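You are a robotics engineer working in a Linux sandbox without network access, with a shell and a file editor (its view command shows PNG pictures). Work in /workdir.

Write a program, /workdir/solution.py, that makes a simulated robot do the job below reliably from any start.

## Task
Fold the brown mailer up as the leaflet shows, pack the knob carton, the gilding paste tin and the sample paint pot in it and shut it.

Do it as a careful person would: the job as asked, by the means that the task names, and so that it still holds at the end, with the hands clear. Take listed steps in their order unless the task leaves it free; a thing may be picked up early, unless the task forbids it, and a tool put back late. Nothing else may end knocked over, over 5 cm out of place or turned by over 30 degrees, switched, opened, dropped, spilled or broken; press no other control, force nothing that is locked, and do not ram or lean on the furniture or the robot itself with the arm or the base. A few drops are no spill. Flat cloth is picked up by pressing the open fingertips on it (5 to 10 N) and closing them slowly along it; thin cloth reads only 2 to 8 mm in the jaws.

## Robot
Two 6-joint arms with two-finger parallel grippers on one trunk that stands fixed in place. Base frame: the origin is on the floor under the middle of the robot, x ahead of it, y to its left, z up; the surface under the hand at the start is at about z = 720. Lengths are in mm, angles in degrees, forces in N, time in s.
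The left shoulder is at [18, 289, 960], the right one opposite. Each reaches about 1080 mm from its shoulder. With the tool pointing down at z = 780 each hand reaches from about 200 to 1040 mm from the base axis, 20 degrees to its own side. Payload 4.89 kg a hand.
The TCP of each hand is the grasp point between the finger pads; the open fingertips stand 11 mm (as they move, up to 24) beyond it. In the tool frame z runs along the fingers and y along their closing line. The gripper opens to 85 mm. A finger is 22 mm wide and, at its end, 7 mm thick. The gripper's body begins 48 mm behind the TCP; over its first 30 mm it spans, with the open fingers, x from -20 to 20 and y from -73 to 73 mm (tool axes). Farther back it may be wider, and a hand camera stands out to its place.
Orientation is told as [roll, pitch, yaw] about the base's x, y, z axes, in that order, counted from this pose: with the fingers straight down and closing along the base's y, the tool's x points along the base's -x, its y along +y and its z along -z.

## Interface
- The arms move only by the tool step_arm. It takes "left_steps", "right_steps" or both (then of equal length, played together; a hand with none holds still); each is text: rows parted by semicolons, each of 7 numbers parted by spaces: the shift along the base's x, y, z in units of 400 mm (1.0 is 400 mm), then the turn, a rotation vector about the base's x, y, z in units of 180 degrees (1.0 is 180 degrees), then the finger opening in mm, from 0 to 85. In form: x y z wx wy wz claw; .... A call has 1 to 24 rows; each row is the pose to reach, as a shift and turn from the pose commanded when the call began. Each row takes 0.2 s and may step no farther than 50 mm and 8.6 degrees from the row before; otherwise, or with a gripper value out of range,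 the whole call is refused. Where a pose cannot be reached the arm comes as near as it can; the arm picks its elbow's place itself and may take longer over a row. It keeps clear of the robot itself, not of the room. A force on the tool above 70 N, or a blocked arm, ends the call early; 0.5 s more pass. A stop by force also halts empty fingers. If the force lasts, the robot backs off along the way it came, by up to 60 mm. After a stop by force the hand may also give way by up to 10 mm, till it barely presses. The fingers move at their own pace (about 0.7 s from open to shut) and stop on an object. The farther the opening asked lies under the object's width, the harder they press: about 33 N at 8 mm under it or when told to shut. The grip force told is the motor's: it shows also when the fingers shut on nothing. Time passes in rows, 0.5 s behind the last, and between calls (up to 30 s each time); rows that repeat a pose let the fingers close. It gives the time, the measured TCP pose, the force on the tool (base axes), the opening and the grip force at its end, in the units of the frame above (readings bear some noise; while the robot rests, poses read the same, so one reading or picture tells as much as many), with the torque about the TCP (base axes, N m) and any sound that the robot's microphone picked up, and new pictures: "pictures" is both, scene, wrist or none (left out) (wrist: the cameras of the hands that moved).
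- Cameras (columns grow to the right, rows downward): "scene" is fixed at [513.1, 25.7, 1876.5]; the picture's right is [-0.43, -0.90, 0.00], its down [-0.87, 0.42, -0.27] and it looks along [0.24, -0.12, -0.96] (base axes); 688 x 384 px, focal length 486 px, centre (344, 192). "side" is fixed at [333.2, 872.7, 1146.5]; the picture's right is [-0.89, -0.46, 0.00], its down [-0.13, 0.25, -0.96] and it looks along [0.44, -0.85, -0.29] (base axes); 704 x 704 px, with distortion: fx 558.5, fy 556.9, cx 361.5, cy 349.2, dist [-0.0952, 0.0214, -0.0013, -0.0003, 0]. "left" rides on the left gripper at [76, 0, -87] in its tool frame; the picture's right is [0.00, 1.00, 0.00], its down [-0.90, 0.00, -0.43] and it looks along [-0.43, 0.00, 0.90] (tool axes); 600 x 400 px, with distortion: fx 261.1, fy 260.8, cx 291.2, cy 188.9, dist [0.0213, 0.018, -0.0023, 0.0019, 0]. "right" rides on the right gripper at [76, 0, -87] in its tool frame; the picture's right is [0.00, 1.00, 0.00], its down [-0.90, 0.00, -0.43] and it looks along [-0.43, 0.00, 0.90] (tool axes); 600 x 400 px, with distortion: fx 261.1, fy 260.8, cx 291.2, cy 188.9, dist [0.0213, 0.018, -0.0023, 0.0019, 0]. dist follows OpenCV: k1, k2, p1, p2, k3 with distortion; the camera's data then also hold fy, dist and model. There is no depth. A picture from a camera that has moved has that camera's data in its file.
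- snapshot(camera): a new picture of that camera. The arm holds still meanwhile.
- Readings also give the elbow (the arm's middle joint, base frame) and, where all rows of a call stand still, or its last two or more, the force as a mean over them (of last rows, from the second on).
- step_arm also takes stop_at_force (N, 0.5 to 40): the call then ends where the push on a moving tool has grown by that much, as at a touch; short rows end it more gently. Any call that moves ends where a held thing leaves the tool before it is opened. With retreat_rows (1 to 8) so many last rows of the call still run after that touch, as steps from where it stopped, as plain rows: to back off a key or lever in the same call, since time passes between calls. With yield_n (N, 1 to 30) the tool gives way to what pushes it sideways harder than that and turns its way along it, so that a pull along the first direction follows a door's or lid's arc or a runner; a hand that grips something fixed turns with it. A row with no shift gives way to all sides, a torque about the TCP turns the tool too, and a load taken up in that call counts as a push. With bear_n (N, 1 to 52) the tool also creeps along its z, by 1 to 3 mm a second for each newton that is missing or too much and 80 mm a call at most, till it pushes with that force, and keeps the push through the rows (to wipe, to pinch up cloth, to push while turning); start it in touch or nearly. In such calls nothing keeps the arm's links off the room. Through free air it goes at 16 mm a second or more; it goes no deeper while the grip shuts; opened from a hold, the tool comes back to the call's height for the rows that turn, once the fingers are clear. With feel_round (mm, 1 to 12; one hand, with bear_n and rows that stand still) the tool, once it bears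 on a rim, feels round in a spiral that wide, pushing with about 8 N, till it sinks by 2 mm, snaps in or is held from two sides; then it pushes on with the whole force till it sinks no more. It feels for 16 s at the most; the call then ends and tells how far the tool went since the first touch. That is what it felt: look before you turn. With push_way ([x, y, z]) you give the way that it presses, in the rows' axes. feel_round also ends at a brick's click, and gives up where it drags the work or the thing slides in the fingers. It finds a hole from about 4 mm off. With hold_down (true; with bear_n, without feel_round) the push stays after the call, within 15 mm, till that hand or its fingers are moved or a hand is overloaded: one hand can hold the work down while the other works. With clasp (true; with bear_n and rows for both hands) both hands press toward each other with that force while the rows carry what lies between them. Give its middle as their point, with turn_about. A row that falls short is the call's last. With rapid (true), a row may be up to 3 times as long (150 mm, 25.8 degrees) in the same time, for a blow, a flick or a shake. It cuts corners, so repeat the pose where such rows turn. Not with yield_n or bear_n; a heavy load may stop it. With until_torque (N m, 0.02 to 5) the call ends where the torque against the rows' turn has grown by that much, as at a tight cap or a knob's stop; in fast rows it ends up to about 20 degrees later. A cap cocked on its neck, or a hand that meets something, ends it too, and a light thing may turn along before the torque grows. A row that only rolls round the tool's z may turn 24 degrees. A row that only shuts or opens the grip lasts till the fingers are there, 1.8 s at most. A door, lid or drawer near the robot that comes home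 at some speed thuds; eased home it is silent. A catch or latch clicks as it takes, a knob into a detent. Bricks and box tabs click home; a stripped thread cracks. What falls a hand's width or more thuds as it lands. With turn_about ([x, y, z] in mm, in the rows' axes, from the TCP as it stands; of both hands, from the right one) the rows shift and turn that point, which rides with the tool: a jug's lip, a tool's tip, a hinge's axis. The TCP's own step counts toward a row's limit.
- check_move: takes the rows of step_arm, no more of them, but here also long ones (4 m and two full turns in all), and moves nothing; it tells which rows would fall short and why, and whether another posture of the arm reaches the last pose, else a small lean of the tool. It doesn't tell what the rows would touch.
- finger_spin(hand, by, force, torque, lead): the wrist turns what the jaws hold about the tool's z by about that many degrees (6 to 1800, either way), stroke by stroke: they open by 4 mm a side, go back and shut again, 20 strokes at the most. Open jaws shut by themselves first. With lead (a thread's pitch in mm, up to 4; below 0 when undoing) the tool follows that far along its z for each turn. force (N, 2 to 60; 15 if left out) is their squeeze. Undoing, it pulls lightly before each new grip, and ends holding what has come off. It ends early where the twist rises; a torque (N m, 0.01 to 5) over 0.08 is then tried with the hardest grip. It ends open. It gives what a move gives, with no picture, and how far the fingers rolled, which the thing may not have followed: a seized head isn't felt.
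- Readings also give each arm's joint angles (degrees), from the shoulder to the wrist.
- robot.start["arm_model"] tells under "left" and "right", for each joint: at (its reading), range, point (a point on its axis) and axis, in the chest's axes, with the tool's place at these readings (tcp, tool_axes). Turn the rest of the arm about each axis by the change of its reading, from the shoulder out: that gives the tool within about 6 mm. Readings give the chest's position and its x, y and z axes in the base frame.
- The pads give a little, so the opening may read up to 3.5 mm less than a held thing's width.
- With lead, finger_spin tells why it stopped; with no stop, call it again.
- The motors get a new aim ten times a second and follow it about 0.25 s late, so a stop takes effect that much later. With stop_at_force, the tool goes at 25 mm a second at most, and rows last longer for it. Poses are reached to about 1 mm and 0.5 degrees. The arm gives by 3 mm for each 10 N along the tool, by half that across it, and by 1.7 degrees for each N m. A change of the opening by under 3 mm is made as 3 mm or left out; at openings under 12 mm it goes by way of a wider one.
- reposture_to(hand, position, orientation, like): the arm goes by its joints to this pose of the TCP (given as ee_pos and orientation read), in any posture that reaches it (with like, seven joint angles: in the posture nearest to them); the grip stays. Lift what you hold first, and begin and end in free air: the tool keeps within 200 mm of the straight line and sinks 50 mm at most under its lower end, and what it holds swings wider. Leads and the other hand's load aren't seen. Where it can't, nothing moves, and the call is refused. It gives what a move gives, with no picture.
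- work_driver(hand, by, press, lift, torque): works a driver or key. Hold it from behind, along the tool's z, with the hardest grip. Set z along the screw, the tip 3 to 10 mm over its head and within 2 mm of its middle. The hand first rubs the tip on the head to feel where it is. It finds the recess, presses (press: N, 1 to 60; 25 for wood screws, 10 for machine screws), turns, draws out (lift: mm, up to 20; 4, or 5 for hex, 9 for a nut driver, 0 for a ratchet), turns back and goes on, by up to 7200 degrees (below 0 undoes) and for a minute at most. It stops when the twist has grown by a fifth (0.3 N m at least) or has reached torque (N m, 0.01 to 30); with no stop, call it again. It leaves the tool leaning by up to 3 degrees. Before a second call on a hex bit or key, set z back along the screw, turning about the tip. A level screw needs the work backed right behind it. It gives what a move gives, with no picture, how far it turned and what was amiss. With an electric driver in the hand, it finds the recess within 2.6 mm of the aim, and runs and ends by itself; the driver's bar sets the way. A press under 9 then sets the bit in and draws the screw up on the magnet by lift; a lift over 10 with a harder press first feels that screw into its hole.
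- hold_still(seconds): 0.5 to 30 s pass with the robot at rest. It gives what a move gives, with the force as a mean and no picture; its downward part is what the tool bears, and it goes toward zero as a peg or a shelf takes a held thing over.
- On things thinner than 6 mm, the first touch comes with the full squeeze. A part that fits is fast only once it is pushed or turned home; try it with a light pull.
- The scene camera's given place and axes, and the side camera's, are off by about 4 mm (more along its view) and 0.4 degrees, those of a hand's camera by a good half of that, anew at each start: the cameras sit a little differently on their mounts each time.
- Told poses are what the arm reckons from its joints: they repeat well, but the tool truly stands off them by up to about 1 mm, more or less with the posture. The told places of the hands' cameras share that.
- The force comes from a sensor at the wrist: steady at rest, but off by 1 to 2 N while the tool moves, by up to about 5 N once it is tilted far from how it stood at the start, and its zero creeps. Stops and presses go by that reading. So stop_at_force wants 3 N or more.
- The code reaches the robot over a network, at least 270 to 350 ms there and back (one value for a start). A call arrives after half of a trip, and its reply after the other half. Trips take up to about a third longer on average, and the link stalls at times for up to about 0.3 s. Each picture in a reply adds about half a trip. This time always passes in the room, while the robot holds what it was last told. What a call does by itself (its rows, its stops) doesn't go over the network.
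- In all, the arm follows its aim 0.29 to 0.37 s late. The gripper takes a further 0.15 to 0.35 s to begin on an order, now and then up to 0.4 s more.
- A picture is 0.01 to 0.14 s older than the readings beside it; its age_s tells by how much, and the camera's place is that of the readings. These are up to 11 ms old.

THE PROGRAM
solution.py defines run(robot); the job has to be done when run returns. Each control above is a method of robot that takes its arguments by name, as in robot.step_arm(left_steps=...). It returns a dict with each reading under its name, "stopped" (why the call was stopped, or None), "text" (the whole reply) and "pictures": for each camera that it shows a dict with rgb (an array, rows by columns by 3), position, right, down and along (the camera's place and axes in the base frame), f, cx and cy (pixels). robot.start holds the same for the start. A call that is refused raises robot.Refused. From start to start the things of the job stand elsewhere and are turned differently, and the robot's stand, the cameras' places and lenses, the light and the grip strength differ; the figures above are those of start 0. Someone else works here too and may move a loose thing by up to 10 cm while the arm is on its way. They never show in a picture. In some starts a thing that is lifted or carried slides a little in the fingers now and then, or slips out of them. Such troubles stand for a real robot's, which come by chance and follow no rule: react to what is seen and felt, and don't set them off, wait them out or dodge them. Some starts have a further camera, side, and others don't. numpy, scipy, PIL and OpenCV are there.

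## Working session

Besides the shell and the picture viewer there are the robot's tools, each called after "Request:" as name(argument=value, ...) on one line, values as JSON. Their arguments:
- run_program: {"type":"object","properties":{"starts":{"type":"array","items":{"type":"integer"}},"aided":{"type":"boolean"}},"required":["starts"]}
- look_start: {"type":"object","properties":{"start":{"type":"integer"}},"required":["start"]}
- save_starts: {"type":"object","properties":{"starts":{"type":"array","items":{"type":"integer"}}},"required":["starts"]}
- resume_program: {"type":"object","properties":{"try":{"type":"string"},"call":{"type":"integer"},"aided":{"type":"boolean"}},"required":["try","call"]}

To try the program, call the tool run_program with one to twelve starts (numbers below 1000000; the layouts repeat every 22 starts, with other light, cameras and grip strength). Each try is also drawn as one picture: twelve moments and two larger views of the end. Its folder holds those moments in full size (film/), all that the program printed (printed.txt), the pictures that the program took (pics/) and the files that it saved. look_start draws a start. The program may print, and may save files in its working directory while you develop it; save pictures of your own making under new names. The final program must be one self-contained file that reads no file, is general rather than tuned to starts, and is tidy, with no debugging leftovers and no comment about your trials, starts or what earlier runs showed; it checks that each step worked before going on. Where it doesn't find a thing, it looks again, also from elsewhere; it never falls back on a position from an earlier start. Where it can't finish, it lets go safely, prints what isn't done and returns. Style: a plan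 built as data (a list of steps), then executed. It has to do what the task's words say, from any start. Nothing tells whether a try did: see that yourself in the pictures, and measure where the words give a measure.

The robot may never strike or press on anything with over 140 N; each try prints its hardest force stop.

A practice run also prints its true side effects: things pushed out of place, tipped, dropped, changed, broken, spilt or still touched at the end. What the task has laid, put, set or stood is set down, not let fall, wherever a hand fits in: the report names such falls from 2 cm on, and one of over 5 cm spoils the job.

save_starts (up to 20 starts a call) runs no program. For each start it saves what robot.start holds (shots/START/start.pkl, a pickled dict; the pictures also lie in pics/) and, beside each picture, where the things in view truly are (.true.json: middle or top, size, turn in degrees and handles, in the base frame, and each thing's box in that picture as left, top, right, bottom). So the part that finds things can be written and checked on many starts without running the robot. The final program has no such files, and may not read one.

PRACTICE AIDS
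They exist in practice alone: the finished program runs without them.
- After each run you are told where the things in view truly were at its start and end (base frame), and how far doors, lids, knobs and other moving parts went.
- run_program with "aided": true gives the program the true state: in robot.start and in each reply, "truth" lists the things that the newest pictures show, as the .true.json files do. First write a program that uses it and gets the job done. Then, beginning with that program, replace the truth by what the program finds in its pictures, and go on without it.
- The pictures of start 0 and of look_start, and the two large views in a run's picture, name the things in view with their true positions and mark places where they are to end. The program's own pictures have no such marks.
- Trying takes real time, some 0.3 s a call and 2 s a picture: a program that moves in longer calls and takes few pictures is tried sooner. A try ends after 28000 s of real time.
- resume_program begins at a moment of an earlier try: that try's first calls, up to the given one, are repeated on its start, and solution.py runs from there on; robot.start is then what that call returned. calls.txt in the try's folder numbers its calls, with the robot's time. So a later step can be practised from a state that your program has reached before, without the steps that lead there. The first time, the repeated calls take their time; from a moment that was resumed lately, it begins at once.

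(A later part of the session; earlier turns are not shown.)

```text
truly, at the end (base frame, mm): brown mailer middle [523.0, -14.0, 721.0], turned -92.0 degrees; knob carton middle [623.0, -421.0, 743.0], turned -82.0 degrees; brown mailer inside top [527.0, -14.0, 723.0], turned -92.0 degrees; gilding paste tin middle [707.0, -410.0, 739.0], turned -82.0 degrees; sample paint pot middle [791.0, -399.0, 745.0], turned -82.0 degrees; brown mailer right inner wall middle [518.0, -194.0, 753.0], turned to 21.4 degrees (shut 90.0, open 0.0); brown mailer left wall top middle [526.0, 117.0, 769.0], turned to 37.6 degrees (shut 90.0, open 0.0); brown mailer left inner wall middle [526.0, 92.0, 785.0], turned to 66.2 degrees (shut 90.0, open 0.0); brown mailer right wall top middle [519.0, -167.0, 736.0], turned to 0.4 degrees (shut 90.0, open 0.0); brown mailer right lid wing middle [627.0, -120.0, 824.0], turned to -0.5 degrees (shut 90.0, open 0.0); brown mailer right front ear middle [478.0, -105.0, 756.0], turned to 85.2 degrees (shut 90.0, open 0.0); brown mailer left lid wing middle [633.0, 86.0, 824.0], turned to -1.2 degrees (shut 90.0, open 0.0); brown mailer right outer wall middle [520.0, -136.0, 728.0], turned to 13.5 degrees (shut 90.0, open 0.0); brown mailer right back ear middle [567.0, -109.0, 757.0], turned to 82.2 degrees (shut 90.0, open 0.0); brown mailer left outer wall middle [526.0, 98.0, 744.0], turned to 49.3 degrees (shut 90.0, open 0.0); brown mailer left front ear middle [483.0, 79.0, 756.0], turned to 84.4 degrees (shut 90.0, open 0.0)
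truly, parts that move: brown mailer front wall turns from 90 (shut) to 0 (open) degrees: 0 at the start, 0 to 130.4 on the way, 69.9 at the end; brown mailer left front ear turns from 90 (shut) to 0 (open) degrees: -0 at the start, -0 to 163.7 on the way, 84.4 at the end; brown mailer right front ear turns from 90 (shut) to 0 (open) degrees: 0 at the start, 0 to 165.7 on the way, 85.2 at the end; brown mailer right inner wall turns from 90 (shut) to 0 (open) degrees: -0 at the start, -0 to 48.7 on the way, 21.4 at the end; brown mailer right wall top turns from 90 (shut) to 0 (open) degrees: -0 at the start, -0.1 to 7.5 on the way, 0.4 at the end; brown mailer left outer wall turns from 90 (shut) to 0 (open) degrees: -0 at the start, -0.1 to 98 on the way, 49.3 at the end; brown mailer right outer wall turns from 90 (shut) to 0 (open) degrees: 0 at the start, 0 to 98.8 on the way, 13.5 at the end; brown mailer left wall top turns from 90 (shut) to 0 (open) degrees: 0 at the start, -0.3 to 70.6 on the way, 37.6 at the end
lay the blank square
fold the front wall up
start the back wall's crease
fold the back wall up
fold the right ears in
fold the left ears in
raise the right flap
raise the left flap
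roll the left wall in
  setback: the tabs have not clicked in
  check failed: the mailer cannot be made out
roll the left wall in
  setback: the inner wall has not come down
  check failed: the mailer cannot be made out
roll the left wall in
  setback: the inner wall has not come down
  check failed: the mailer cannot be made out
roll the left wall in
  setback: the fingers slipped off the ears
  check failed: not folded far enough: left outer wall, front wall, back wall
Giving up (4 tries did not do it). Not done: roll the left wall in; roll the right wall in; pack the knob carton; pack the gilding paste tin; pack the sample paint pot; fold the lid's wings and tuck; shut the lid.
sim 596 real 1025 calls 222

start 113: the program ran to its end; ended at 589 s after 220 calls; force stops 0; side effects: none; picture: runs/058_start113/film.png
truly, at the start (base frame, mm): brown mailer middle [692.0, -54.0, 721.0], turned -98.0 degrees; knob carton middle [873.0, -492.0, 743.0], turned 67.0 degrees; brown mailer inside top [696.0, -55.0, 723.0], turned -98.0 degrees; gilding paste tin middle [794.0, -460.0, 739.0], turned 67.0 degrees; sample paint pot middle [716.0, -427.0, 745.0], turned 67.0 degrees; brown mailer left front ear middle [624.0, 71.0, 721.0], turned to -0.0 degrees (shut 90.0, open 0.0); brown mailer front wall middle [607.0, -43.0, 721.0], turned to 0.0 degrees (shut 90.0, open 0.0); brown mailer left outer wall middle [708.0, 67.0, 721.0], turned to -0.0 degrees (shut 90.0, open 0.0); brown mailer left wall top middle [713.0, 99.0, 721.0], turned to 0.0 degrees (shut 90.0, open 0.0); brown mailer left inner wall middle [717.0, 131.0, 721.0], turned to 0.0 degrees (shut 90.0, open 0.0); brown mailer right front ear middle [593.0, -157.0, 721.0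], turned to -0.0 degrees (shut 90.0, open 0.0); brown mailer left back ear middle [791.0, 48.0, 721.0], turned to 0.0 degrees (shut 90.0, open 0.0); order board middle [794.0, -460.0, 724.0], turned 67.0 degrees; brown mailer right outer wall middle [675.0, -176.0, 721.0], turned to -0.0 degrees (shut 90.0, open 0.0); brown mailer back wall middle [777.0, -66.0, 721.0], turned to -0.0 degrees (shut 90.0, open 0.0); brown mailer right wall top middle [671.0, -208.0, 721.0], turned to 0.0 degrees (shut 90.0, open 0.0)
truly, at the end (base frame, mm): brown mailer middle [569.0, -91.0, 721.0], turned -86.0 degrees; knob carton middle [873.0, -492.0, 743.0], turned 67.0 degrees; brown mailer inside top [573.0, -91.0, 723.0], turned -86.0 degrees; gilding paste tin middle [794.0, -460.0, 739.0], turned 67.0 degrees; sample paint pot middle [716.0, -427.0, 745.0], turned 67.0 degrees; brown mailer right inner wall middle [582.0, -270.0, 752.0], turned to 22.5 degrees (shut 90.0, open 0.0); brown mailer left inner wall middle [560.0, 27.0, 782.0], turned to 69.9 degrees (shut 90.0, open 0.0); brown mailer left wall top middle [558.0, 48.0, 761.0], turned to 33.3 degrees (shut 90.0, open 0.0); brown mailer right lid wing middle [683.0, -186.0, 824.0], turned to -0.8 degrees (shut 90.0, open 0.0); brown mailer right wall top middle [580.0, -244.0, 735.0], turned to 0.7 degrees (shut 90.0, open 0.0); brown mailer left lid wing middle [667.0, 20.0, 824.0], turned to -1.4 degrees (shut 90.0, open 0.0); brown mailer left front ear middle [521.0, -3.0, 756.0], turned to 85.7 degrees (shut 90.0, open 0.0); brown mailer left outer wall middle [560.0, 25.0, 740.0], turned to 38.8 degrees (shut 90.0, open 0.0); brown mailer right front ear middle [534.0, -186.0, 756.0], turned to 84.7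 degrees (shut 90.0, open 0.0); brown mailer right outer wall middle [578.0, -212.0, 728.0], turned to 12.4 degrees (shut 90.0, open 0.0); brown mailer left back ear middle [608.0, 5.0, 757.0], turned to 83.6 degrees (shut 90.0, open 0.0)
truly, parts that move: brown mailer left front ear turns from 90 (shut) to 0 (open) degrees: -0 at the start, -0 to 165.4 on the way, 85.7 at the end; brown mailer front wall turns from 90 (shut) to 0 (open) degrees: 0 at the start, 0 to 133.1 on the way, 71.8 at the end; brown mailer left outer wall turns from 90 (shut) to 0 (open) degrees: -0 at the start, -0.1 to 99.5 on the way, 38.8 at the end; brown mailer left wall top turns from 90 (shut) to 0 (open) degrees: 0 at the start, -0.3 to 62.3 on the way, 33.3 at the end; brown mailer left inner wall turns from 90 (shut) to 0 (open) degrees: 0 at the start, 0 to 124.2 on the way, 69.9 at the end; brown mailer right front ear turns from 90 (shut) to 0 (open) degrees: -0 at the start, -0 to 163.6 on the way, 84.7 at the end; brown mailer left back ear turns from 90 (shut) to 0 (open) degrees: 0 at the start, -1.4 to 161.6 on the way, 83.6 at the end; brown mailer right outer wall turns from 90 (shut) to 0 (open) degrees: -0 at the start, -0 to 98.4 on the way, 12.4 at the end
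lay the blank square
fold the front wall up
start the back wall's crease
fold the back wall up
fold the right ears in
fold the left ears in
raise the right flap
raise the left flap
roll the left wall in
  setback: the inner wall has not come down
  check failed: not folded far enough: left outer wall, front wall, back wall
roll the left wall in
  setback: the tabs have not clicked in
  check failed: the mailer cannot be made out
roll the left wall in
  setback: the fingers slipped off the ears
  check failed: not folded far enough: left outer wall, front wall, back wall
roll the left wall in
  setback: the tabs have not clicked in
  check failed: not folded far enough: left outer wall, front wall, back wall
Giving up (4 tries did not do it). Not done: roll the left wall in; roll the right wall in; pack the knob carton; pack the gilding paste tin; pack the sample paint pot; fold the lid's wings and tuck; shut the lid.
sim 588 real 736 calls 220

start 114: the program ran to its end; ended at 605 s after 211 calls; force stops 2, the hardest at 70 N; side effects: none; picture: runs/058_start114/film.png
truly, at the start (base frame, mm): brown mailer middle [711.0, -16.0, 721.0], turned -94.0 degrees; knob carton middle [793.0, -467.0, 743.0], turned 73.0 degrees; brown mailer inside top [715.0, -17.0, 723.0], turned -94.0 degrees; gilding paste tin middle [712.0, -443.0, 739.0], turned 73.0 degrees; sample paint pot middle [630.0, -418.0, 745.0], turned 73.0 degrees; brown mailer left front ear middle [635.0, 104.0, 721.0], turned to -0.0 degrees (shut 90.0, open 0.0); brown mailer front wall middle [626.0, -10.0, 721.0], turned to 0.0 degrees (shut 90.0, open 0.0); brown mailer left outer wall middle [719.0, 106.0, 721.0], turned to -0.0 degrees (shut 90.0, open 0.0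); brown mailer left wall top middle [722.0, 138.0, 721.0], turned to 0.0 degrees (shut 90.0, open 0.0); brown mailer left inner wall middle [724.0, 170.0, 721.0], turned to 0.0 degrees (shut 90.0, open 0.0); brown mailer left back ear middle [803.0, 92.0, 721.0], turned to 0.0 degrees (shut 90.0, open 0.0); brown mailer back wall middle [796.0, -23.0, 721.0], turned to -0.0 degrees (shut 90.0, open 0.0); brown mailer right front ear middle [618.0, -125.0, 721.0], turned to -0.0 degrees (shut 90.0, open 0.0); brown mailer right outer wall middle [702.0, -139.0, 721.0], turned to -0.0 degrees (shut 90.0, open 0.0); brown mailer right wall top middle [699.0, -171.0, 721.0], turned to 0.0 degrees (shut 90.0, open 0.0); brown mailer left lid wing middle [888.0, 74.0, 721.0], turned to 0.0 degrees (shut 90.0, open 0.0)
truly, at the end (base frame, mm): brown mailer middle [534.0, 7.0, 721.0], turned -87.0 degrees; knob carton middle [793.0, -467.0, 743.0], turned 73.0 degrees; brown mailer inside top [538.0, 8.0, 723.0], turned -87.0 degrees; gilding paste tin middle [712.0, -443.0, 739.0], turned 73.0 degrees; sample paint pot middle [630.0, -418.0, 745.0], turned 73.0 degrees; brown mailer right inner wall middle [542.0, -172.0, 752.0], turned to 22.7 degrees (shut 90.0, open 0.0); brown mailer left inner wall middle [528.0, 123.0, 785.0], turned to 49.5 degrees (shut 90.0, open 0.0); brown mailer left wall top middle [527.0, 145.0, 763.0], turned to 49.3 degrees (shut 90.0, open 0.0); brown mailer left lid wing middle [636.0, 115.0, 824.0], turned to -1.2 degrees (shut 90.0, open 0.0); brown mailer right wall top middle [541.0, -146.0, 735.0], turned to 0.6 degrees (shut 90.0, open 0.0); brown mailer right lid wing middle [645.0, -91.0, 824.0], turned to -0.8 degrees (shut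 90.0, open 0.0); brown mailer left front ear middle [487.0, 100.0, 756.0], turned to 79.1 degrees (shut 90.0, open 0.0); brown mailer right front ear middle [495.0, -91.0, 756.0], turned to 74.1 degrees (shut 90.0, open 0.0); brown mailer left outer wall middle [528.0, 123.0, 741.0], turned to 40.7 degrees (shut 90.0, open 0.0); brown mailer right outer wall middle [539.0, -114.0, 728.0], turned to 12.5 degrees (shut 90.0, open 0.0); brown mailer right back ear middle [586.0, -90.0, 756.0], turned to 67.7 degrees (shut 90.0, open 0.0)
truly, parts that move: brown mailer left front ear turns from 90 (shut) to 0 (open) degrees: -0 at the start, -0 to 165 on the way, 79.1 at the end; brown mailer front wall turns from 90 (shut) to 0 (open) degrees: 0 at the start, 0 to 131 on the way, 70.6 at the end; brown mailer left outer wall turns from 90 (shut) to 0 (open) degrees: -0 at the start, -0.1 to 99.6 on the way, 40.7 at the end; brown mailer left wall top turns from 90 (shut) to 0 (open) degrees: 0 at the start, -1 to 77.9 on the way, 49.3 at the end; brown mailer left inner wall turns from 90 (shut) to 0 (open) degrees: 0 at the start, 0 to 92 on the way, 49.5 at the end; brown mailer left back ear turns from 90 (shut) to 0 (open) degrees: 0 at the start, -1.3 to 162.1 on the way, 82.7 at the end; brown mailer back wall turns from 90 (shut) to 0 (open) degrees: -0 at the start, -0 to 92.4 on the way, 64.5 at the end; brown mailer right front ear turns from 90 (shut) to 0 (open) degrees: -0 at the start, -0 to 164.2 on the way, 74.1 at the end
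lay the blank square
fold the front wall up
start the back wall's crease
fold the back wall up
fold the right ears in
fold the left ears in
raise the right flap
raise the left flap
  setback: a hand was stopped: stopped in row 13 (right hand): the force on the tool passed its limit at 70 N (the readings are from after the stop); the commanded pose is now the measured one
  check failed: not folded far enough: left outer wall
raise the left flap
roll the left wall in
  setback: a hand was stopped: stopped in row 22 (left hand): the force on the tool passed its limit at 70 N (the readings are from after the stop); the commanded pose is now the measured one
  check failed: not folded far enough: left outer wall, front wall, back wall
roll the left wall in
  setback: the inner wall has not come down
  check failed: not folded far enough: left outer wall, front wall, back wall
roll the left wall in
  setback: the inner wall has not come down
  check failed: not folded far enough: left outer wall, front wall, back wall
roll the left wall in
  setback: the inner wall has not come down
  check failed: the mailer cannot be made out
Giving up (4 tries did not do it). Not done: roll the left wall in; roll the right wall in; pack the knob carton; pack the gilding paste tin; pack the sample paint pot; fold the lid's wings and tuck; shut the lid.
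sim 605 real 787 calls 211

start 115: the program ran to its end; ended at 658 s after 244 calls; force stops 0; side effects: none; picture: runs/058_start115/film.png
truly, at the start (base frame, mm): brown mailer middle [692.0, -116.0, 721.0], turned -83.0 degrees; knob carton middle [680.0, -465.0, 743.0], turned -98.0 degrees; brown mailer inside top [696.0, -116.0, 723.0], turned -83.0 degrees; gilding paste tin middle [764.0, -477.0, 739.0], turned -98.0 degrees; sample paint pot middle [848.0, -489.0, 745.0], turned -98.0 degrees; brown mailer left front ear middle [595.0, -12.0, 721.0], turned to -0.0 degrees (shut 90.0, open 0.0); brown mailer left outer wall middle [678.0, 6.0, 721.0], turned to -0.0 degrees (shut 90.0, open 0.0); brown mailer left wall top middle [674.0, 38.0, 721.0], turned to 0.0 degrees (shut 90.0, open 0.0); brown mailer front wall middle [607.0, -126.0, 721.0], turned to 0.0 degrees (shut 90.0, open 0.0); brown mailer left inner wall middle [671.0, 69.0, 721.0], turned to 0.0 degrees (shut 90.0, open 0.0); brown mailer right front ear middle [621.0, -240.0, 721.0], turned to -0.0 degrees (shut 90.0, open 0.0); brown mailer left back ear middle [762.0, 7.0, 721.0], turned to 0.0 degrees (shut 90.0, open 0.0); brown mailer back wall middle [777.0, -106.0, 721.0], turned to -0.0 degrees (shut 90.0, open 0.0); brown mailer right inner wall middle [713.0, -302.0, 721.0], turned to 0.0 degrees (shut 90.0, open 0.0); brown mailer right wall top middle [710.0, -270.0, 721.0], turned to 0.0 degrees (shut 90.0, open 0.0); brown mailer right outer wall middle [706.0, -238.0, 721.0], turned to -0.0 degrees (shut 90.0, open 0.0)
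truly, at the end (base frame, mm): brown mailer middle [535.0, 5.0, 721.0], turned -89.0 degrees; knob carton middle [680.0, -465.0, 743.0], turned -98.0 degrees; brown mailer inside top [539.0, 5.0, 723.0], turned -89.0 degrees; gilding paste tin middle [764.0, -477.0, 739.0], turned -98.0 degrees; sample paint pot middle [848.0, -489.0, 745.0], turned -98.0 degrees; brown mailer left lid wing middle [594.0, 109.0, 835.0], turned to -1.2 degrees (shut 90.0, open 0.0); brown mailer right inner wall middle [537.0, -128.0, 779.0], turned to 5.2 degrees (shut 90.0, open 0.0); brown mailer right lid wing middle [597.0, -97.0, 835.0], turned to -0.4 degrees (shut 90.0, open 0.0); brown mailer right wall top middle [537.0, -139.0, 750.0], turned to 80.9 degrees (shut 90.0, open 0.0); brown mailer left wall top middle [534.0, 96.0, 780.0], turned to 87.2 degrees (shut 90.0, open 0.0); brown mailer right outer wall middle [536.0, -114.0, 734.0], turned to 25.1 degrees (shut 90.0, open 0.0); brown mailer left outer wall middle [534.0, 99.0, 751.0], turned to 89.5 degrees (shut 90.0, open 0.0); brown mailer left front ear middle [502.0, 95.0, 750.0], turned to 89.5 degrees (shut 90.0, open 0.0); brown mailer right front ear middle [504.0, -85.0, 750.0], turned to 89.9 degrees (shut 90.0, open 0.0); brown mailer left inner wall middle [534.0, 92.0, 751.0], turned to 92.1 degrees (shut 90.0, open 0.0); brown mailer left back ear middle [566.0, 96.0, 750.0], turned to 89.5 degrees (shut 90.0, open 0.0)
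truly, parts that move: brown mailer left front ear turns from 90 (shut) to 0 (open) degrees: -0 at the start, -0 to 163.1 on the way, 89.5 at the end; brown mailer left outer wall turns from 90 (shut) to 0 (open) degrees: -0 at the start, -0.1 to 98.6 on the way, 89.5 at the end; brown mailer left wall top turns from 90 (shut) to 0 (open) degrees: 0 at the start, -0.5 to 91.9 on the way, 87.2 at the end; brown mailer front wall turns from 90 (shut) to 0 (open) degrees: 0 at the start, 0 to 131.4 on the way, 88.8 at the end; brown mailer left inner wall turns from 90 (shut) to 0 (open) degrees: 0 at the start, 0 to 111.1 on the way, 92.1 at the end; brown mailer right front ear turns from 90 (shut) to 0 (open) degrees: -0 at the start, -0 to 165.7 on the way, 89.9 at the end; brown mailer left back ear turns from 90 (shut) to 0 (open) degrees: 0 at the start, -1.4 to 162.7 on the way, 89.5 at the end; brown mailer back wall turns from 90 (shut) to 0 (open) degrees: -0 at the start, -0 to 92.3 on the way, 88.2 at the end
lay the blank square
fold the front wall up
start the back wall's crease
fold the back wall up
fold the right ears in
fold the left ears in
raise the right flap
raise the left flap
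roll the left wall in
roll the right wall in
  setback: the tabs have not clicked in
  check failed: not folded far enough: right outer wall
roll the right wall in
  setback: the tabs have not clicked in
  check failed: not folded far enough: right outer wall
roll the right wall in
  setback: the tabs have not clicked in
  check failed: not folded far enough: right outer wall
roll the right wall in
  setback: the tabs have not clicked in
  check failed: not folded far enough: right outer wall
Giving up (4 tries did not do it). Not done: roll the right wall in; pack the knob carton; pack the gilding paste tin; pack the sample paint pot; fold the lid's wings and tuck; shut the lid.
sim 658 real 974 calls 244

start 116: the program ran to its end; ended at 856 s after 310 calls; force stops 1, the hardest at 70 N; side effects: none; picture: runs/058_start116/film.png
truly, at the start (base frame, mm): brown mailer middle [714.0, -125.0, 721.0], turned -65.0 degrees; knob carton middle [800.0, -431.0, 743.0], turned 89.0 degrees; brown mailer inside top [717.0, -124.0, 723.0], turned -65.0 degrees; gilding paste tin middle [715.0, -429.0, 739.0], turned 89.0 degrees; sample paint pot middle [630.0, -428.0, 745.0], turned 89.0 degrees; brown mailer left front ear middle [589.0, -56.0, 721.0], turned to -0.0 degrees (shut 90.0, open 0.0); brown mailer left wall top middle [649.0, 16.0, 721.0], turned to 0.0 degrees (shut 90.0, open 0.0); brown mailer left inner wall middle [636.0, 44.0, 721.0], turned to 0.0 degrees (shut 90.0, open 0.0); brown mailer left outer wall middle [663.0, -14.0, 721.0], turned to -0.0 degrees (shut 90.0, open 0.0); brown mailer front wall middle [636.0, -161.0, 721.0], turned to 0.0 degrees (shut 90.0, open 0.0); brown mailer left back ear middle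 [742.0, 14.0, 721.0], turned to 0.0 degrees (shut 90.0, open 0.0); brown mailer back wall middle [792.0, -89.0, 721.0], turned to -0.0 degrees (shut 90.0, open 0.0); brown mailer left lid wing middle [826.0, 40.0, 721.0], turned to 0.0 degrees (shut 90.0, open 0.0); brown mailer right front ear middle [685.0, -265.0, 721.0], turned to -0.0 degrees (shut 90.0, open 0.0); brown mailer right outer wall middle [765.0, -237.0, 721.0], turned to -0.0 degrees (shut 90.0, open 0.0); order board middle [715.0, -429.0, 724.0], turned 89.0 degrees
truly, at the end (base frame, mm): brown mailer middle [538.0, 38.0, 721.0], turned -97.0 degrees; knob carton middle [540.0, 75.0, 737.0], turned 80.0 degrees; brown mailer inside top [542.0, 37.0, 723.0], turned -97.0 degrees; gilding paste tin middle [564.0, 8.0, 733.0], turned 84.0 degrees; sample paint pot middle [518.0, 13.0, 740.0], turned 80.0 degrees; brown mailer left lid wing middle [546.0, 115.0, 796.0], turned to 103.3 degrees (shut 90.0, open 0.0); brown mailer right lid wing middle [526.0, -38.0, 796.0], turned to 103.1 degrees (shut 90.0, open 0.0); brown mailer left wall top middle [550.0, 127.0, 779.0], turned to 91.7 degrees (shut 90.0, open 0.0); brown mailer right wall top middle [527.0, -51.0, 779.0], turned to 90.9 degrees (shut 90.0, open 0.0); brown mailer left outer wall middle [550.0, 131.0, 751.0], turned to 89.5 degrees (shut 90.0, open 0.0); brown mailer left front ear middle [519.0, 131.0, 749.0], turned to 89.5 degrees (shut 90.0, open 0.0); brown mailer right outer wall middle [526.0, -55.0, 751.0], turned to 89.5 degrees (shut 90.0, open 0.0); brown mailer right front ear middle [496.0, -47.0, 749.0], turned to 89.5 degrees (shut 90.0, open 0.0); brown mailer left inner wall middle [550.0, 124.0, 751.0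], turned to 87.6 degrees (shut 90.0, open 0.0); brown mailer right inner wall middle [527.0, -48.0, 751.0], turned to 88.4 degrees (shut 90.0, open 0.0); brown mailer left back ear middle [581.0, 123.0, 749.0], turned to 89.5 degrees (shut 90.0, open 0.0)
truly, parts that move: brown mailer left front ear turns from 90 (shut) to 0 (open) degrees: -0 at the start, -0 to 163.8 on the way, 89.5 at the end; brown mailer left wall top turns from 90 (shut) to 0 (open) degrees: 0 at the start, -0.2 to 94 on the way, 91.7 at the end; brown mailer left inner wall turns from 90 (shut) to 0 (open) degrees: 0 at the start, 0 to 110.5 on the way, 87.6 at the end; brown mailer left outer wall turns from 90 (shut) to 0 (open) degrees: -0 at the start, -0.1 to 96.7 on the way, 89.5 at the end; brown mailer front wall turns from 90 (shut) to 0 (open) degrees: 0 at the start, 0 to 132.1 on the way, 90.8 at the end; brown mailer left back ear turns from 90 (shut) to 0 (open) degrees: 0 at the start, -1.4 to 162.4 on the way, 89.5 at the end; brown mailer back wall turns from 90 (shut) to 0 (open) degrees: -0 at the start, -0 to 92.3 on the way, 91.3 at the end; brown mailer left lid wing turns from 90 (shut) to 0 (open) degrees: 0 at the start, -3.7 to 172 on the way, 103.3 at the end
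lay the blank square
fold the front wall up
start the back wall's crease
fold the back wall up
fold the right ears in
fold the left ears in
raise the right flap
  setback: a hand was stopped: stopped in row 14 (right hand): the force on the tool passed its limit at 70 N (the readings are from after the stop); the commanded pose is now the measured one
raise the left flap
roll the left wall in
roll the right wall in
pack the knob carton
pack the gilding paste tin
pack the sample paint pot
fold the lid's wings and tuck
  check failed: not folded far enough: tuck
fold the lid's wings and tuck
shut the lid
  check failed: the lid is not shut
shut the lid
  setback: a hand fell short of its way
  check failed: the lid is not shut
shut the lid
  setback: a hand fell short of its way
  check failed: the lid is not shut
shut the lid
  setback: a hand fell short of its way
  check failed: the lid is not shut
Giving up (4 tries did not do it). Not done: shut the lid.
sim 856 real 1136 calls 310

start 117: the program ran to its end; ended at 548 s after 209 calls; force stops 0; side effects: none; picture: runs/058_start117/film.png
truly, at the start (base frame, mm): brown mailer middle [750.0, -121.0, 721.0], turned -68.0 degrees; knob carton middle [755.0, -556.0, 743.0], turned 19.0 degrees; brown mailer inside top [754.0, -120.0, 723.0], turned -68.0 degrees; gilding paste tin middle [728.0, -476.0, 739.0], turned 19.0 degrees; sample paint pot middle [700.0, -396.0, 745.0], turned 19.0 degrees; brown mailer left front ear middle [629.0, -46.0, 721.0], turned to -0.0 degrees (shut 90.0, open 0.0); brown mailer left wall top middle [692.0, 22.0, 721.0], turned to 0.0 degrees (shut 90.0, open 0.0); brown mailer left outer wall middle [704.0, -8.0, 721.0], turned to -0.0 degrees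 (shut 90.0, open 0.0); brown mailer left inner wall middle [680.0, 52.0, 721.0], turned to 0.0 degrees (shut 90.0, open 0.0); brown mailer front wall middle [671.0, -153.0, 721.0], turned to 0.0 degrees (shut 90.0, open 0.0); brown mailer left back ear middle [785.0, 17.0, 721.0], turned to 0.0 degrees (shut 90.0, open 0.0); brown mailer right front ear middle [715.0, -259.0, 721.0], turned to -0.0 degrees (shut 90.0, open 0.0); brown mailer back wall middle [829.0, -89.0, 721.0], turned to -0.0 degrees (shut 90.0, open 0.0); order board middle [728.0, -476.0, 724.0], turned 19.0 degrees; brown mailer right outer wall middle [796.0, -235.0, 721.0], turned to -0.0 degrees (shut 90.0, open 0.0); brown mailer left lid wing middle [869.0, 38.0, 721.0], turned to 0.0 degrees (shut 90.0, open 0.0)
truly, at the end (base frame, mm): brown mailer middle [550.0, -17.0, 721.0], turned -86.0 degrees; knob carton middle [755.0, -556.0, 743.0], turned 19.0 degrees; brown mailer inside top [554.0, -16.0, 723.0], turned -86.0 degrees; gilding paste tin middle [728.0, -476.0, 739.0], turned 19.0 degrees; sample paint pot middle [700.0, -396.0, 745.0], turned 19.0 degrees; brown mailer right inner wall middle [561.0, -196.0, 753.0], turned to 21.8 degrees (shut 90.0, open 0.0); brown mailer left inner wall middle [542.0, 102.0, 781.0], turned to 69.4 degrees (shut 90.0, open 0.0); brown mailer left wall top middle [541.0, 123.0, 761.0], turned to 34.0 degrees (shut 90.0, open 0.0); brown mailer right wall top middle [559.0, -169.0, 736.0], turned to 0.8 degrees (shut 90.0, open 0.0); brown mailer right lid wing middle [663.0, -113.0, 824.0], turned to -0.4 degrees (shut 90.0, open 0.0); brown mailer right front ear middle [513.0, -111.0, 756.0], turned to 84.0 degrees (shut 90.0, open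 0.0); brown mailer left lid wing middle [650.0, 93.0, 823.0], turned to -1.1 degrees (shut 90.0, open 0.0); brown mailer right outer wall middle [557.0, -138.0, 728.0], turned to 13.3 degrees (shut 90.0, open 0.0); brown mailer right back ear middle [602.0, -107.0, 757.0], turned to 81.9 degrees (shut 90.0, open 0.0); brown mailer left outer wall middle [542.0, 100.0, 739.0], turned to 37.9 degrees (shut 90.0, open 0.0); brown mailer left front ear middle [502.0, 73.0, 756.0], turned to 85.1 degrees (shut 90.0, open 0.0)
truly, parts that move: brown mailer left front ear turns from 90 (shut) to 0 (open) degrees: -0 at the start, -0 to 165.2 on the way, 85.1 at the end; brown mailer left wall top turns from 90 (shut) to 0 (open) degrees: 0 at the start, -0.8 to 64.2 on the way, 34 at the end; brown mailer left outer wall turns from 90 (shut) to 0 (open) degrees: -0 at the start, -0.1 to 100 on the way, 37.9 at the end; brown mailer left inner wall turns from 90 (shut) to 0 (open) degrees: 0 at the start, 0 to 119.2 on the way, 69.4 at the end; brown mailer front wall turns from 90 (shut) to 0 (open) degrees: 0 at the start, 0 to 132.6 on the way, 70.9 at the end; brown mailer left back ear turns from 90 (shut) to 0 (open) degrees: 0 at the start, -1.4 to 163.6 on the way, 84.2 at the end; brown mailer right front ear turns from 90 (shut) to 0 (open) degrees: -0 at the start, -0 to 164.2 on the way, 84 at the end; brown mailer back wall turns from 90 (shut) to 0 (open) degrees: -0 at the start, -0 to 92.3 on the way, 64.1 at the end
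lay the blank square
fold the front wall up
start the back wall's crease
fold the back wall up
fold the right ears in
fold the left ears in
raise the right flap
raise the left flap
roll the left wall in
  setback: the tabs have not clicked in
  check failed: the mailer cannot be made out
roll the left wall in
  setback: the inner wall has not come down
  check failed: the mailer cannot be made out
roll the left wall in
  setback: the fingers slipped off the ears
  check failed: the mailer cannot be made out
roll the left wall in
  setback: the fingers slipped off the ears
  check failed: the mailer cannot be made out
Giving up (4 tries did not do it). Not done: roll the left wall in; roll the right wall in; pack the knob carton; pack the gilding paste tin; pack the sample paint pot; fold the lid's wings and tuck; shut the lid.
sim 548 real 707 calls 209
```

```bash
cd /workdir; cat > tmp/seg.sh <<'E'
#!/bin/bash
# seg.sh run "step title" [n lines] [width]
awk -v t="STEP $2" 'index($0,t)==1{f=1} f{print}' /workdir/runs/$1/log.txt | head -${3:-20} | sed -E 's/ +/ /g; s/\. / /g; s/\.\]/]/g; s/\[ /[/g; s/ \]/]/g; s/ (l|rw|lw|t)=-?[0-9]( |$)/ /g' | cut -c1-${4:-210}
E
chmod +x tmp/seg.sh; for s in 111 112 113 117; do echo == $s; tmp/seg.sh 058_start$s "roll the left" 17; done
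```

```text
== 111
STEP roll the left wall in after call 140
## roll the left wall in
141 t367/728 r [94.8 -0.4 81.7] F[0 -0 -0] w85.3/0 | [0.1 -1.3] 0.3 fw=64 bw=57 liw=19 rfe=85 rbe=84 row=48 riw=23
142 t378/743 r [95 2.4 73] F[1 -0 4] w27.9/0 row 23 (right): the held thing left the tool | [0.1 -1.3] 0.3 fw=88 bw=83 liw=19 rfe=85 rbe=84 row=43 riw=23
143 t382/748 r [94.8 1.3 62.4] F[4 -4 39] w19.1/5 | [-0.2 -2] 0.2 fw=92 bw=92 liw=19 rfe=85 rbe=84 row=6 riw=23
144 t386/755 l [-243.8 -0.8 28.7] F[-0 0 0] w0.0/28 | [-0.2 -2] 0.2 fw=92 bw=92 liw=19 rfe=85 rbe=84 row=6 riw=23
145 t390/763 l [-118.4 -3.9 67] F[-3 1 0] w0.0/26 | [-0.1 -1.7] -0.1 lfe=89 lbe=89 low=87 liw=18 rfe=85 rbe=84 row=6
146 t396/776 l [-73.3 -6 89.9] F[-2 1 2] w0.0/26 | [-0.1 -1.7] -0.1 lfe=94 lbe=94 low=91 lwt=61 liw=29 rfe=86 rbe=85 row=11
147 t400/781 l [-84.1 -4.4 89.9] F[0 1 0] w50.4/0 | [-0.1 -1.7] -0.1 lfe=90 lbe=90 low=90 lwt=57 liw=29 rfe=86 rbe=85 row=12
148 t402/785 r [95.5 0.5 69.4] F[0 0 4] w18.1/0 row 6 (right): the held thing left the tool; | [-0.1 -1.7] -0.1 lfe=90 lbe=90 low=90 lwt=56 liw=30 rfe=84 rbe=83 row=18
149 t404/788 r [95.1 0.4 67.8] F[1 1 5] w14.5/0 | [-0.1 -1.3] 0.2 lfe=90 lbe=90 low=90 lwt=55 liw=31 rfe=84 rbe=83 row=18
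150 t410/797 l [-90.1 -4.8 44.4] F[2 1 0] w9.2/36 | [-0.1 -1.7] -0.1 lfe=90 lbe=90 low=90 lwt=69 liw=111 rfe=83 rbe=82 row=18 riw=23
151 t411/799 l [-90.6 -4.8 44.4] F[-1 -0 3] w9.2/36 | [-0.8 -1.7] -0.1 lfe=90 lbe=90 low=90 lwt=69 liw=111 rfe=82 rbe=81 row=18 riw=23
152 t412/802 r [95.4 0.9 64] F[1 1 14] w17.6/0 | [-0.8 -1.7] -0.1 lfe=90 lbe=90 low=90 lwt=68 liw=112 rfe=82 rbe=81 row=18 riw=23
153 t415/808 l [-88.6 -4.8 44.9] F[-5 -2 7] w15.1/34 | [-0.8 -2] 0.2 lfe=90 lbe=90 low=90 lwt=72 liw=108 rfe=82 rbe=81 row=18 riw=23
154 t417/811 l [-89.4 -4.2 40.8] F[-1 1 0] w39.9/0 | [-1.1 -2] 0.2 lfe=90 lbe=90 low=90 lwt=71 liw=108 rfe=82 rbe=82 row=18 riw=23
155 t419/815 l [-90.4 -3.7 93.1] F[-0 1 1] w0.0/29 | [-1.1 -2] 0.2 lfe=90 lbe=90 low=90 lwt=71 liw=108 rfe=82 rbe=82 row=18
== 112
STEP roll the left wall in after call 133
## roll the left wall in
134 t345/712 r [94.8 0.6 81.5] F[0 -0 0] w85.2/0 | [-0.1 0.3] 0.2 fw=63 bw=58 liw=23 rfe=85 rbe=82 row=48 riw=22
135 t350/719 r [95.6 2.4 73.8] F[1 0 4] w38.4/0 row 18 (right): the held thing left the tool | [-0.1 0.3] 0.2 fw=85 bw=81 liw=23 rfe=85 rbe=82 row=46 riw=22
136 t356/726 r [94.7 1.2 61.5] F[4 -1 35] w18.4/4 | [-0.1 0.3] 0.2 fw=92 bw=92 liw=23 rfe=85 rbe=82 riw=22
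137 t360/733 l [-245 -0.7 29.3] F[-0 -1 0] w0.0/24 | [-0.1 0.3] 0.2 fw=92 bw=92 liw=23 rfe=85 rbe=82 riw=22
138 t364/740 l [-118.6 -4.4 67.2] F[-3 0 0] w0.0/20 | [-0.1 0.1] 0.1 lfe=89 lbe=89 low=87 liw=22 rfe=86 rbe=82
139 t370/752 l [-73.3 -6.6 90.7] F[-1 -1 3] w0.0/20 | [-0.1 1.1] 0.1 lfe=91 lbe=91 low=90 lwt=59 liw=32 rfe=86 rbe=83 row=5
140 t372/755 l [-83.7 -5.8 90.1] F[0 -0 0] w50.4/0 | [-0.1 1.1] 0.1 lfe=90 lbe=90 low=90 lwt=55 liw=32 rfe=86 rbe=83 row=6
141 t375/759 r [95.3 -0.4 68.3] F[0 -0 4] w16.3/0 row 6 (right): the held thing left the tool; | [-0.1 0.4] -0.2 lfe=90 lbe=90 low=90 lwt=51 liw=34 rfe=84 rbe=81 row=13
142 t376/761 r [95.4 0 68.7] F[0 0 5] w16.3/0 | [-0.1 0.4] -0.2 lfe=90 lbe=90 low=90 lwt=51 liw=34 rfe=84 rbe=81 row=13
143 t382/769 l [-90 -6.1 45.3] F[3 -1 1] w9.2/30 | [-0.1 0.7] -0.2 lfe=90 lbe=90 low=90 lwt=69 liw=111 rfe=84 rbe=81 row=13 riw=22
144 t383/772 l [-90.1 -6.1 45.3] F[2 -1 1] w9.2/30 | [-0.4 0.8] -0.2 lfe=90 lbe=90 low=90 lwt=69 liw=111 rfe=84 rbe=81 row=13 riw=22
145 t385/775 r [94.6 0.3 63.5] F[1 1 11] w17.6/0 | [-0.4 0.8] -0.2 lfe=90 lbe=90 low=90 lwt=69 liw=111 rfe=84 rbe=82 row=13 riw=22
146 t388/779 l [-88.7 -6 45.6] F[1 -1 7] w15.1/28 | [-1.1 0.4] 0.4 lfe=90 lbe=90 low=90 lwt=71 liw=110 rfe=84 rbe=82 row=13 riw=22
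147 t390/784 l [-88.2 -6.7 46.9] F[1 -0 1] w40.0/0 left hand out of reach, approached as far as the arm can: row 1 (row 1: the arm can't take that pose from this posture; short by 0.0 mm and 3.0 degrees) | [-1.
148 t392/787 l [-90.7 -5.2 94] F[0 -0 1] w0.0/20 | [-1.7 0.4] 0.4 lfe=84 lbe=85 low=40 lwt=42 liw=75 rfe=83 rbe=80 row=14
== 113
STEP roll the left wall in after call 128
## roll the left wall in
129 t331/449 r [95.1 0.2 81.1] F[0 -1 -0] w84.8/0 | [-0.4 -0.6] -0.2 fw=63 bw=58 liw=20 rfe=85 rbe=84 row=48 riw=23
130 t339/458 r [95.7 2.2 72.4] F[1 -1 3] w19.5/0 row 24 (right): the held thing left the tool | [-0.4 -0.6] -0.2 fw=79 bw=84 liw=20 rfe=85 rbe=83 row=44 riw=23
131 t343/464 r [94.2 2.1 56] F[0 -1 21] w20.8/8 | [-0.5 -0.9] -0.1 fw=72 bw=91 liw=20 rfe=85 rbe=86 row=24 riw=23
132 t347/469 l [-244.5 -0.3 29.3] F[0 1 1] w0.0/22 | [-0.5 -0.9] -0.1 fw=72 bw=91 liw=20 rfe=85 rbe=86 row=24 riw=23
133 t351/475 l [-117.8 -3.6 66.8] F[-3 -0 0] w0.0/20 | [-0.5 -0.9] -0.1 lfe=89 lbe=89 low=88 liw=20 rfe=86 rbe=86 row=25 riw=23
134 t357/485 l [-73.4 -5.8 90.8] F[-2 1 4] w0.0/20 | [0.5 -0.3] -0.5 lfe=101 lbe=108 low=91 lwt=59 liw=32 rfe=86 rbe=87 row=33 riw=23
135 t359/489 l [-82.9 -5.2 90.5] F[0 -1 2] w50.5/0 | [0.5 -0.3] -0.5 lfe=97 lbe=90 low=90 lwt=52 liw=35 rfe=86 rbe=87 row=33 riw=23
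136 t361/492 r [94.9 -0.6 65.9] F[1 -2 1] w17.5/0 row 6 (right): the held thing left the tool; | [0.9 0.4] -0.1 lfe=97 lbe=90 low=90 lwt=52 liw=36 rfe=85 rbe=86 row=36 riw=23
137 t362/494 r [94.8 -0.2 67.9] F[0 -2 2] w17.2/0 | [0.9 0.7] 0.2 lfe=97 lbe=90 low=90 lwt=52 liw=36 rfe=84 rbe=86 row=36 riw=23
138 t368/502 l [-82.1 -4.1 61.7] F[17 -0 36] w41.2/20 | [-5.1 0.9] 0.2 lfe=89 lbe=89 low=89 lwt=28 liw=108 rfe=78 rbe=80 row=36 riw=23
139 t369/504 l [-82.3 -4.1 61.6] F[16 -1 36] w41.2/19 | [-5.1 0.9] 0.2 lfe=89 lbe=89 low=89 lwt=28 liw=108 rfe=78 rbe=80 row=36 riw=23
## setback: the inner wall has not come down
140 t372/509 l [-82.8 -4.5 64.4] F[1 -0 0] w66.8/1 | [-3.4 1.9] 0.2 lfe=88 lbe=89 low=86 lwt=34 liw=84 rfe=79 rbe=82 row=36 riw=23
141 t374/512 l [-91.8 -24.5 112] F[0 -0 0] w66.8/0 | [-6.8 0.6] 1.1 lfe=84 low=50 lwt=29 liw=61 rfe=76 rbe=78 row=36 riw=23
142 t376/514 r [94.8 -12.7 136.5] F[0 -0 -0] w16.5/0 | [-6.8 0.6] 1.1 lfe=84 lbe=84 low=50 lwt=29 liw=61 rfe=76 rbe=78 row=36 riw=23
== 117
STEP roll the left wall in after call 129
## roll the left wall in
130 t330/453 r [94.5 0.1 81.3] F[-1 -0 1] w85.2/0 | [-1.4 -0.1] 0.0 fw=62 bw=57 liw=24 rfe=88 rbe=83 row=48 riw=22
131 t340/465 r [95.1 3.3 74.7] F[-1 -1 5] w34.8/0 row 21 (right): the held thing left the tool | [-1.4 -0.1] 0.0 fw=85 bw=79 liw=24 rfe=87 rbe=82 row=48 riw=22
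132 t344/471 r [94.6 1.2 61.8] F[2 -3 38] w19.6/4 | [-1.4 -0.6] 0.2 fw=92 bw=92 liw=24 rfe=87 rbe=82 row=2 riw=22
133 t348/477 l [-244.4 -0.4 29.9] F[-0 -1 -0] w0.0/28 | [-1.4 -0.6] 0.2 fw=92 bw=92 liw=24 rfe=87 rbe=82 row=2 riw=22
134 t352/484 l [-118.2 -4 66.9] F[-3 -2 -0] w0.0/24 | [-1.7 -0.4] 0.2 lfe=90 lbe=90 low=89 liw=24 rfe=87 rbe=82 row=2
135 t358/496 l [-73 -6.5 90.2] F[-1 -1 3] w0.0/24 | [-1.4 -0.1] -0.1 lfe=90 lbe=90 low=90 lwt=52 liw=40 rfe=87 rbe=82 row=7
136 t360/499 l [-82.7 -6 90.1] F[1 -0 1] w50.0/0 | [-1.4 -0.1] -0.1 lfe=90 lbe=90 low=90 lwt=50 liw=39 rfe=87 rbe=82 row=7
137 t363/503 r [95.1 1.2 69.4] F[-0 -0 5] w16.8/0 row 6 (right): the held thing left the tool; | [-1.4 0.3] -0.1 lfe=93 lbe=90 low=90 lwt=46 liw=39 rfe=86 rbe=81 row=14
138 t364/504 r [95 -0.3 68.9] F[0 0 7] w17.2/0 | [-1.4 0.3] -0.1 lfe=92 lbe=90 low=90 lwt=46 liw=39 rfe=86 rbe=82 row=14
139 t370/512 l [-91.1 -6.4 46] F[-3 -1 4] w9.2/34 | [-1 -0.1] -0.1 lfe=90 lbe=90 low=90 lwt=61 liw=119 rfe=87 rbe=82 row=15 riw=22
140 t371/514 l [-90.9 -6.4 46] F[-3 -1 3] w9.2/34 | [-1 -0.1] -0.1 lfe=90 lbe=90 low=90 lwt=60 liw=119 rfe=87 rbe=82 row=15 riw=22
141 t372/517 r [94.5 1.1 66.6] F[-1 2 20] w18.4/2 | [-1 -0.1] -0.1 lfe=90 lbe=90 low=90 lwt=60 liw=119 rfe=88 rbe=83 row=15 riw=22
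142 t375/522 l [-88.9 -5.9 45.5] F[-2 -2 8] w15.2/32 | [-0.7 -0.1] -0.1 lfe=90 lbe=90 low=90 lwt=64 liw=116 rfe=88 rbe=83 row=15 riw=22
143 t378/527 l [-88.7 -6 48.7] F[1 0 1] w40.4/0 left hand out of reach, approached as far as the arm can: row 1 (row 1: the arm can't take that pose from this posture; short by 0.0 mm and 5.0 degrees) | [-1 -0.
144 t380/531 l [-89.7 -5.5 94] F[1 -0 1] w0.0/24 | [-1 -0.4] 0.2 lfe=85 lbe=84 low=42 lwt=36 liw=80 rfe=87 rbe=82 row=15
```

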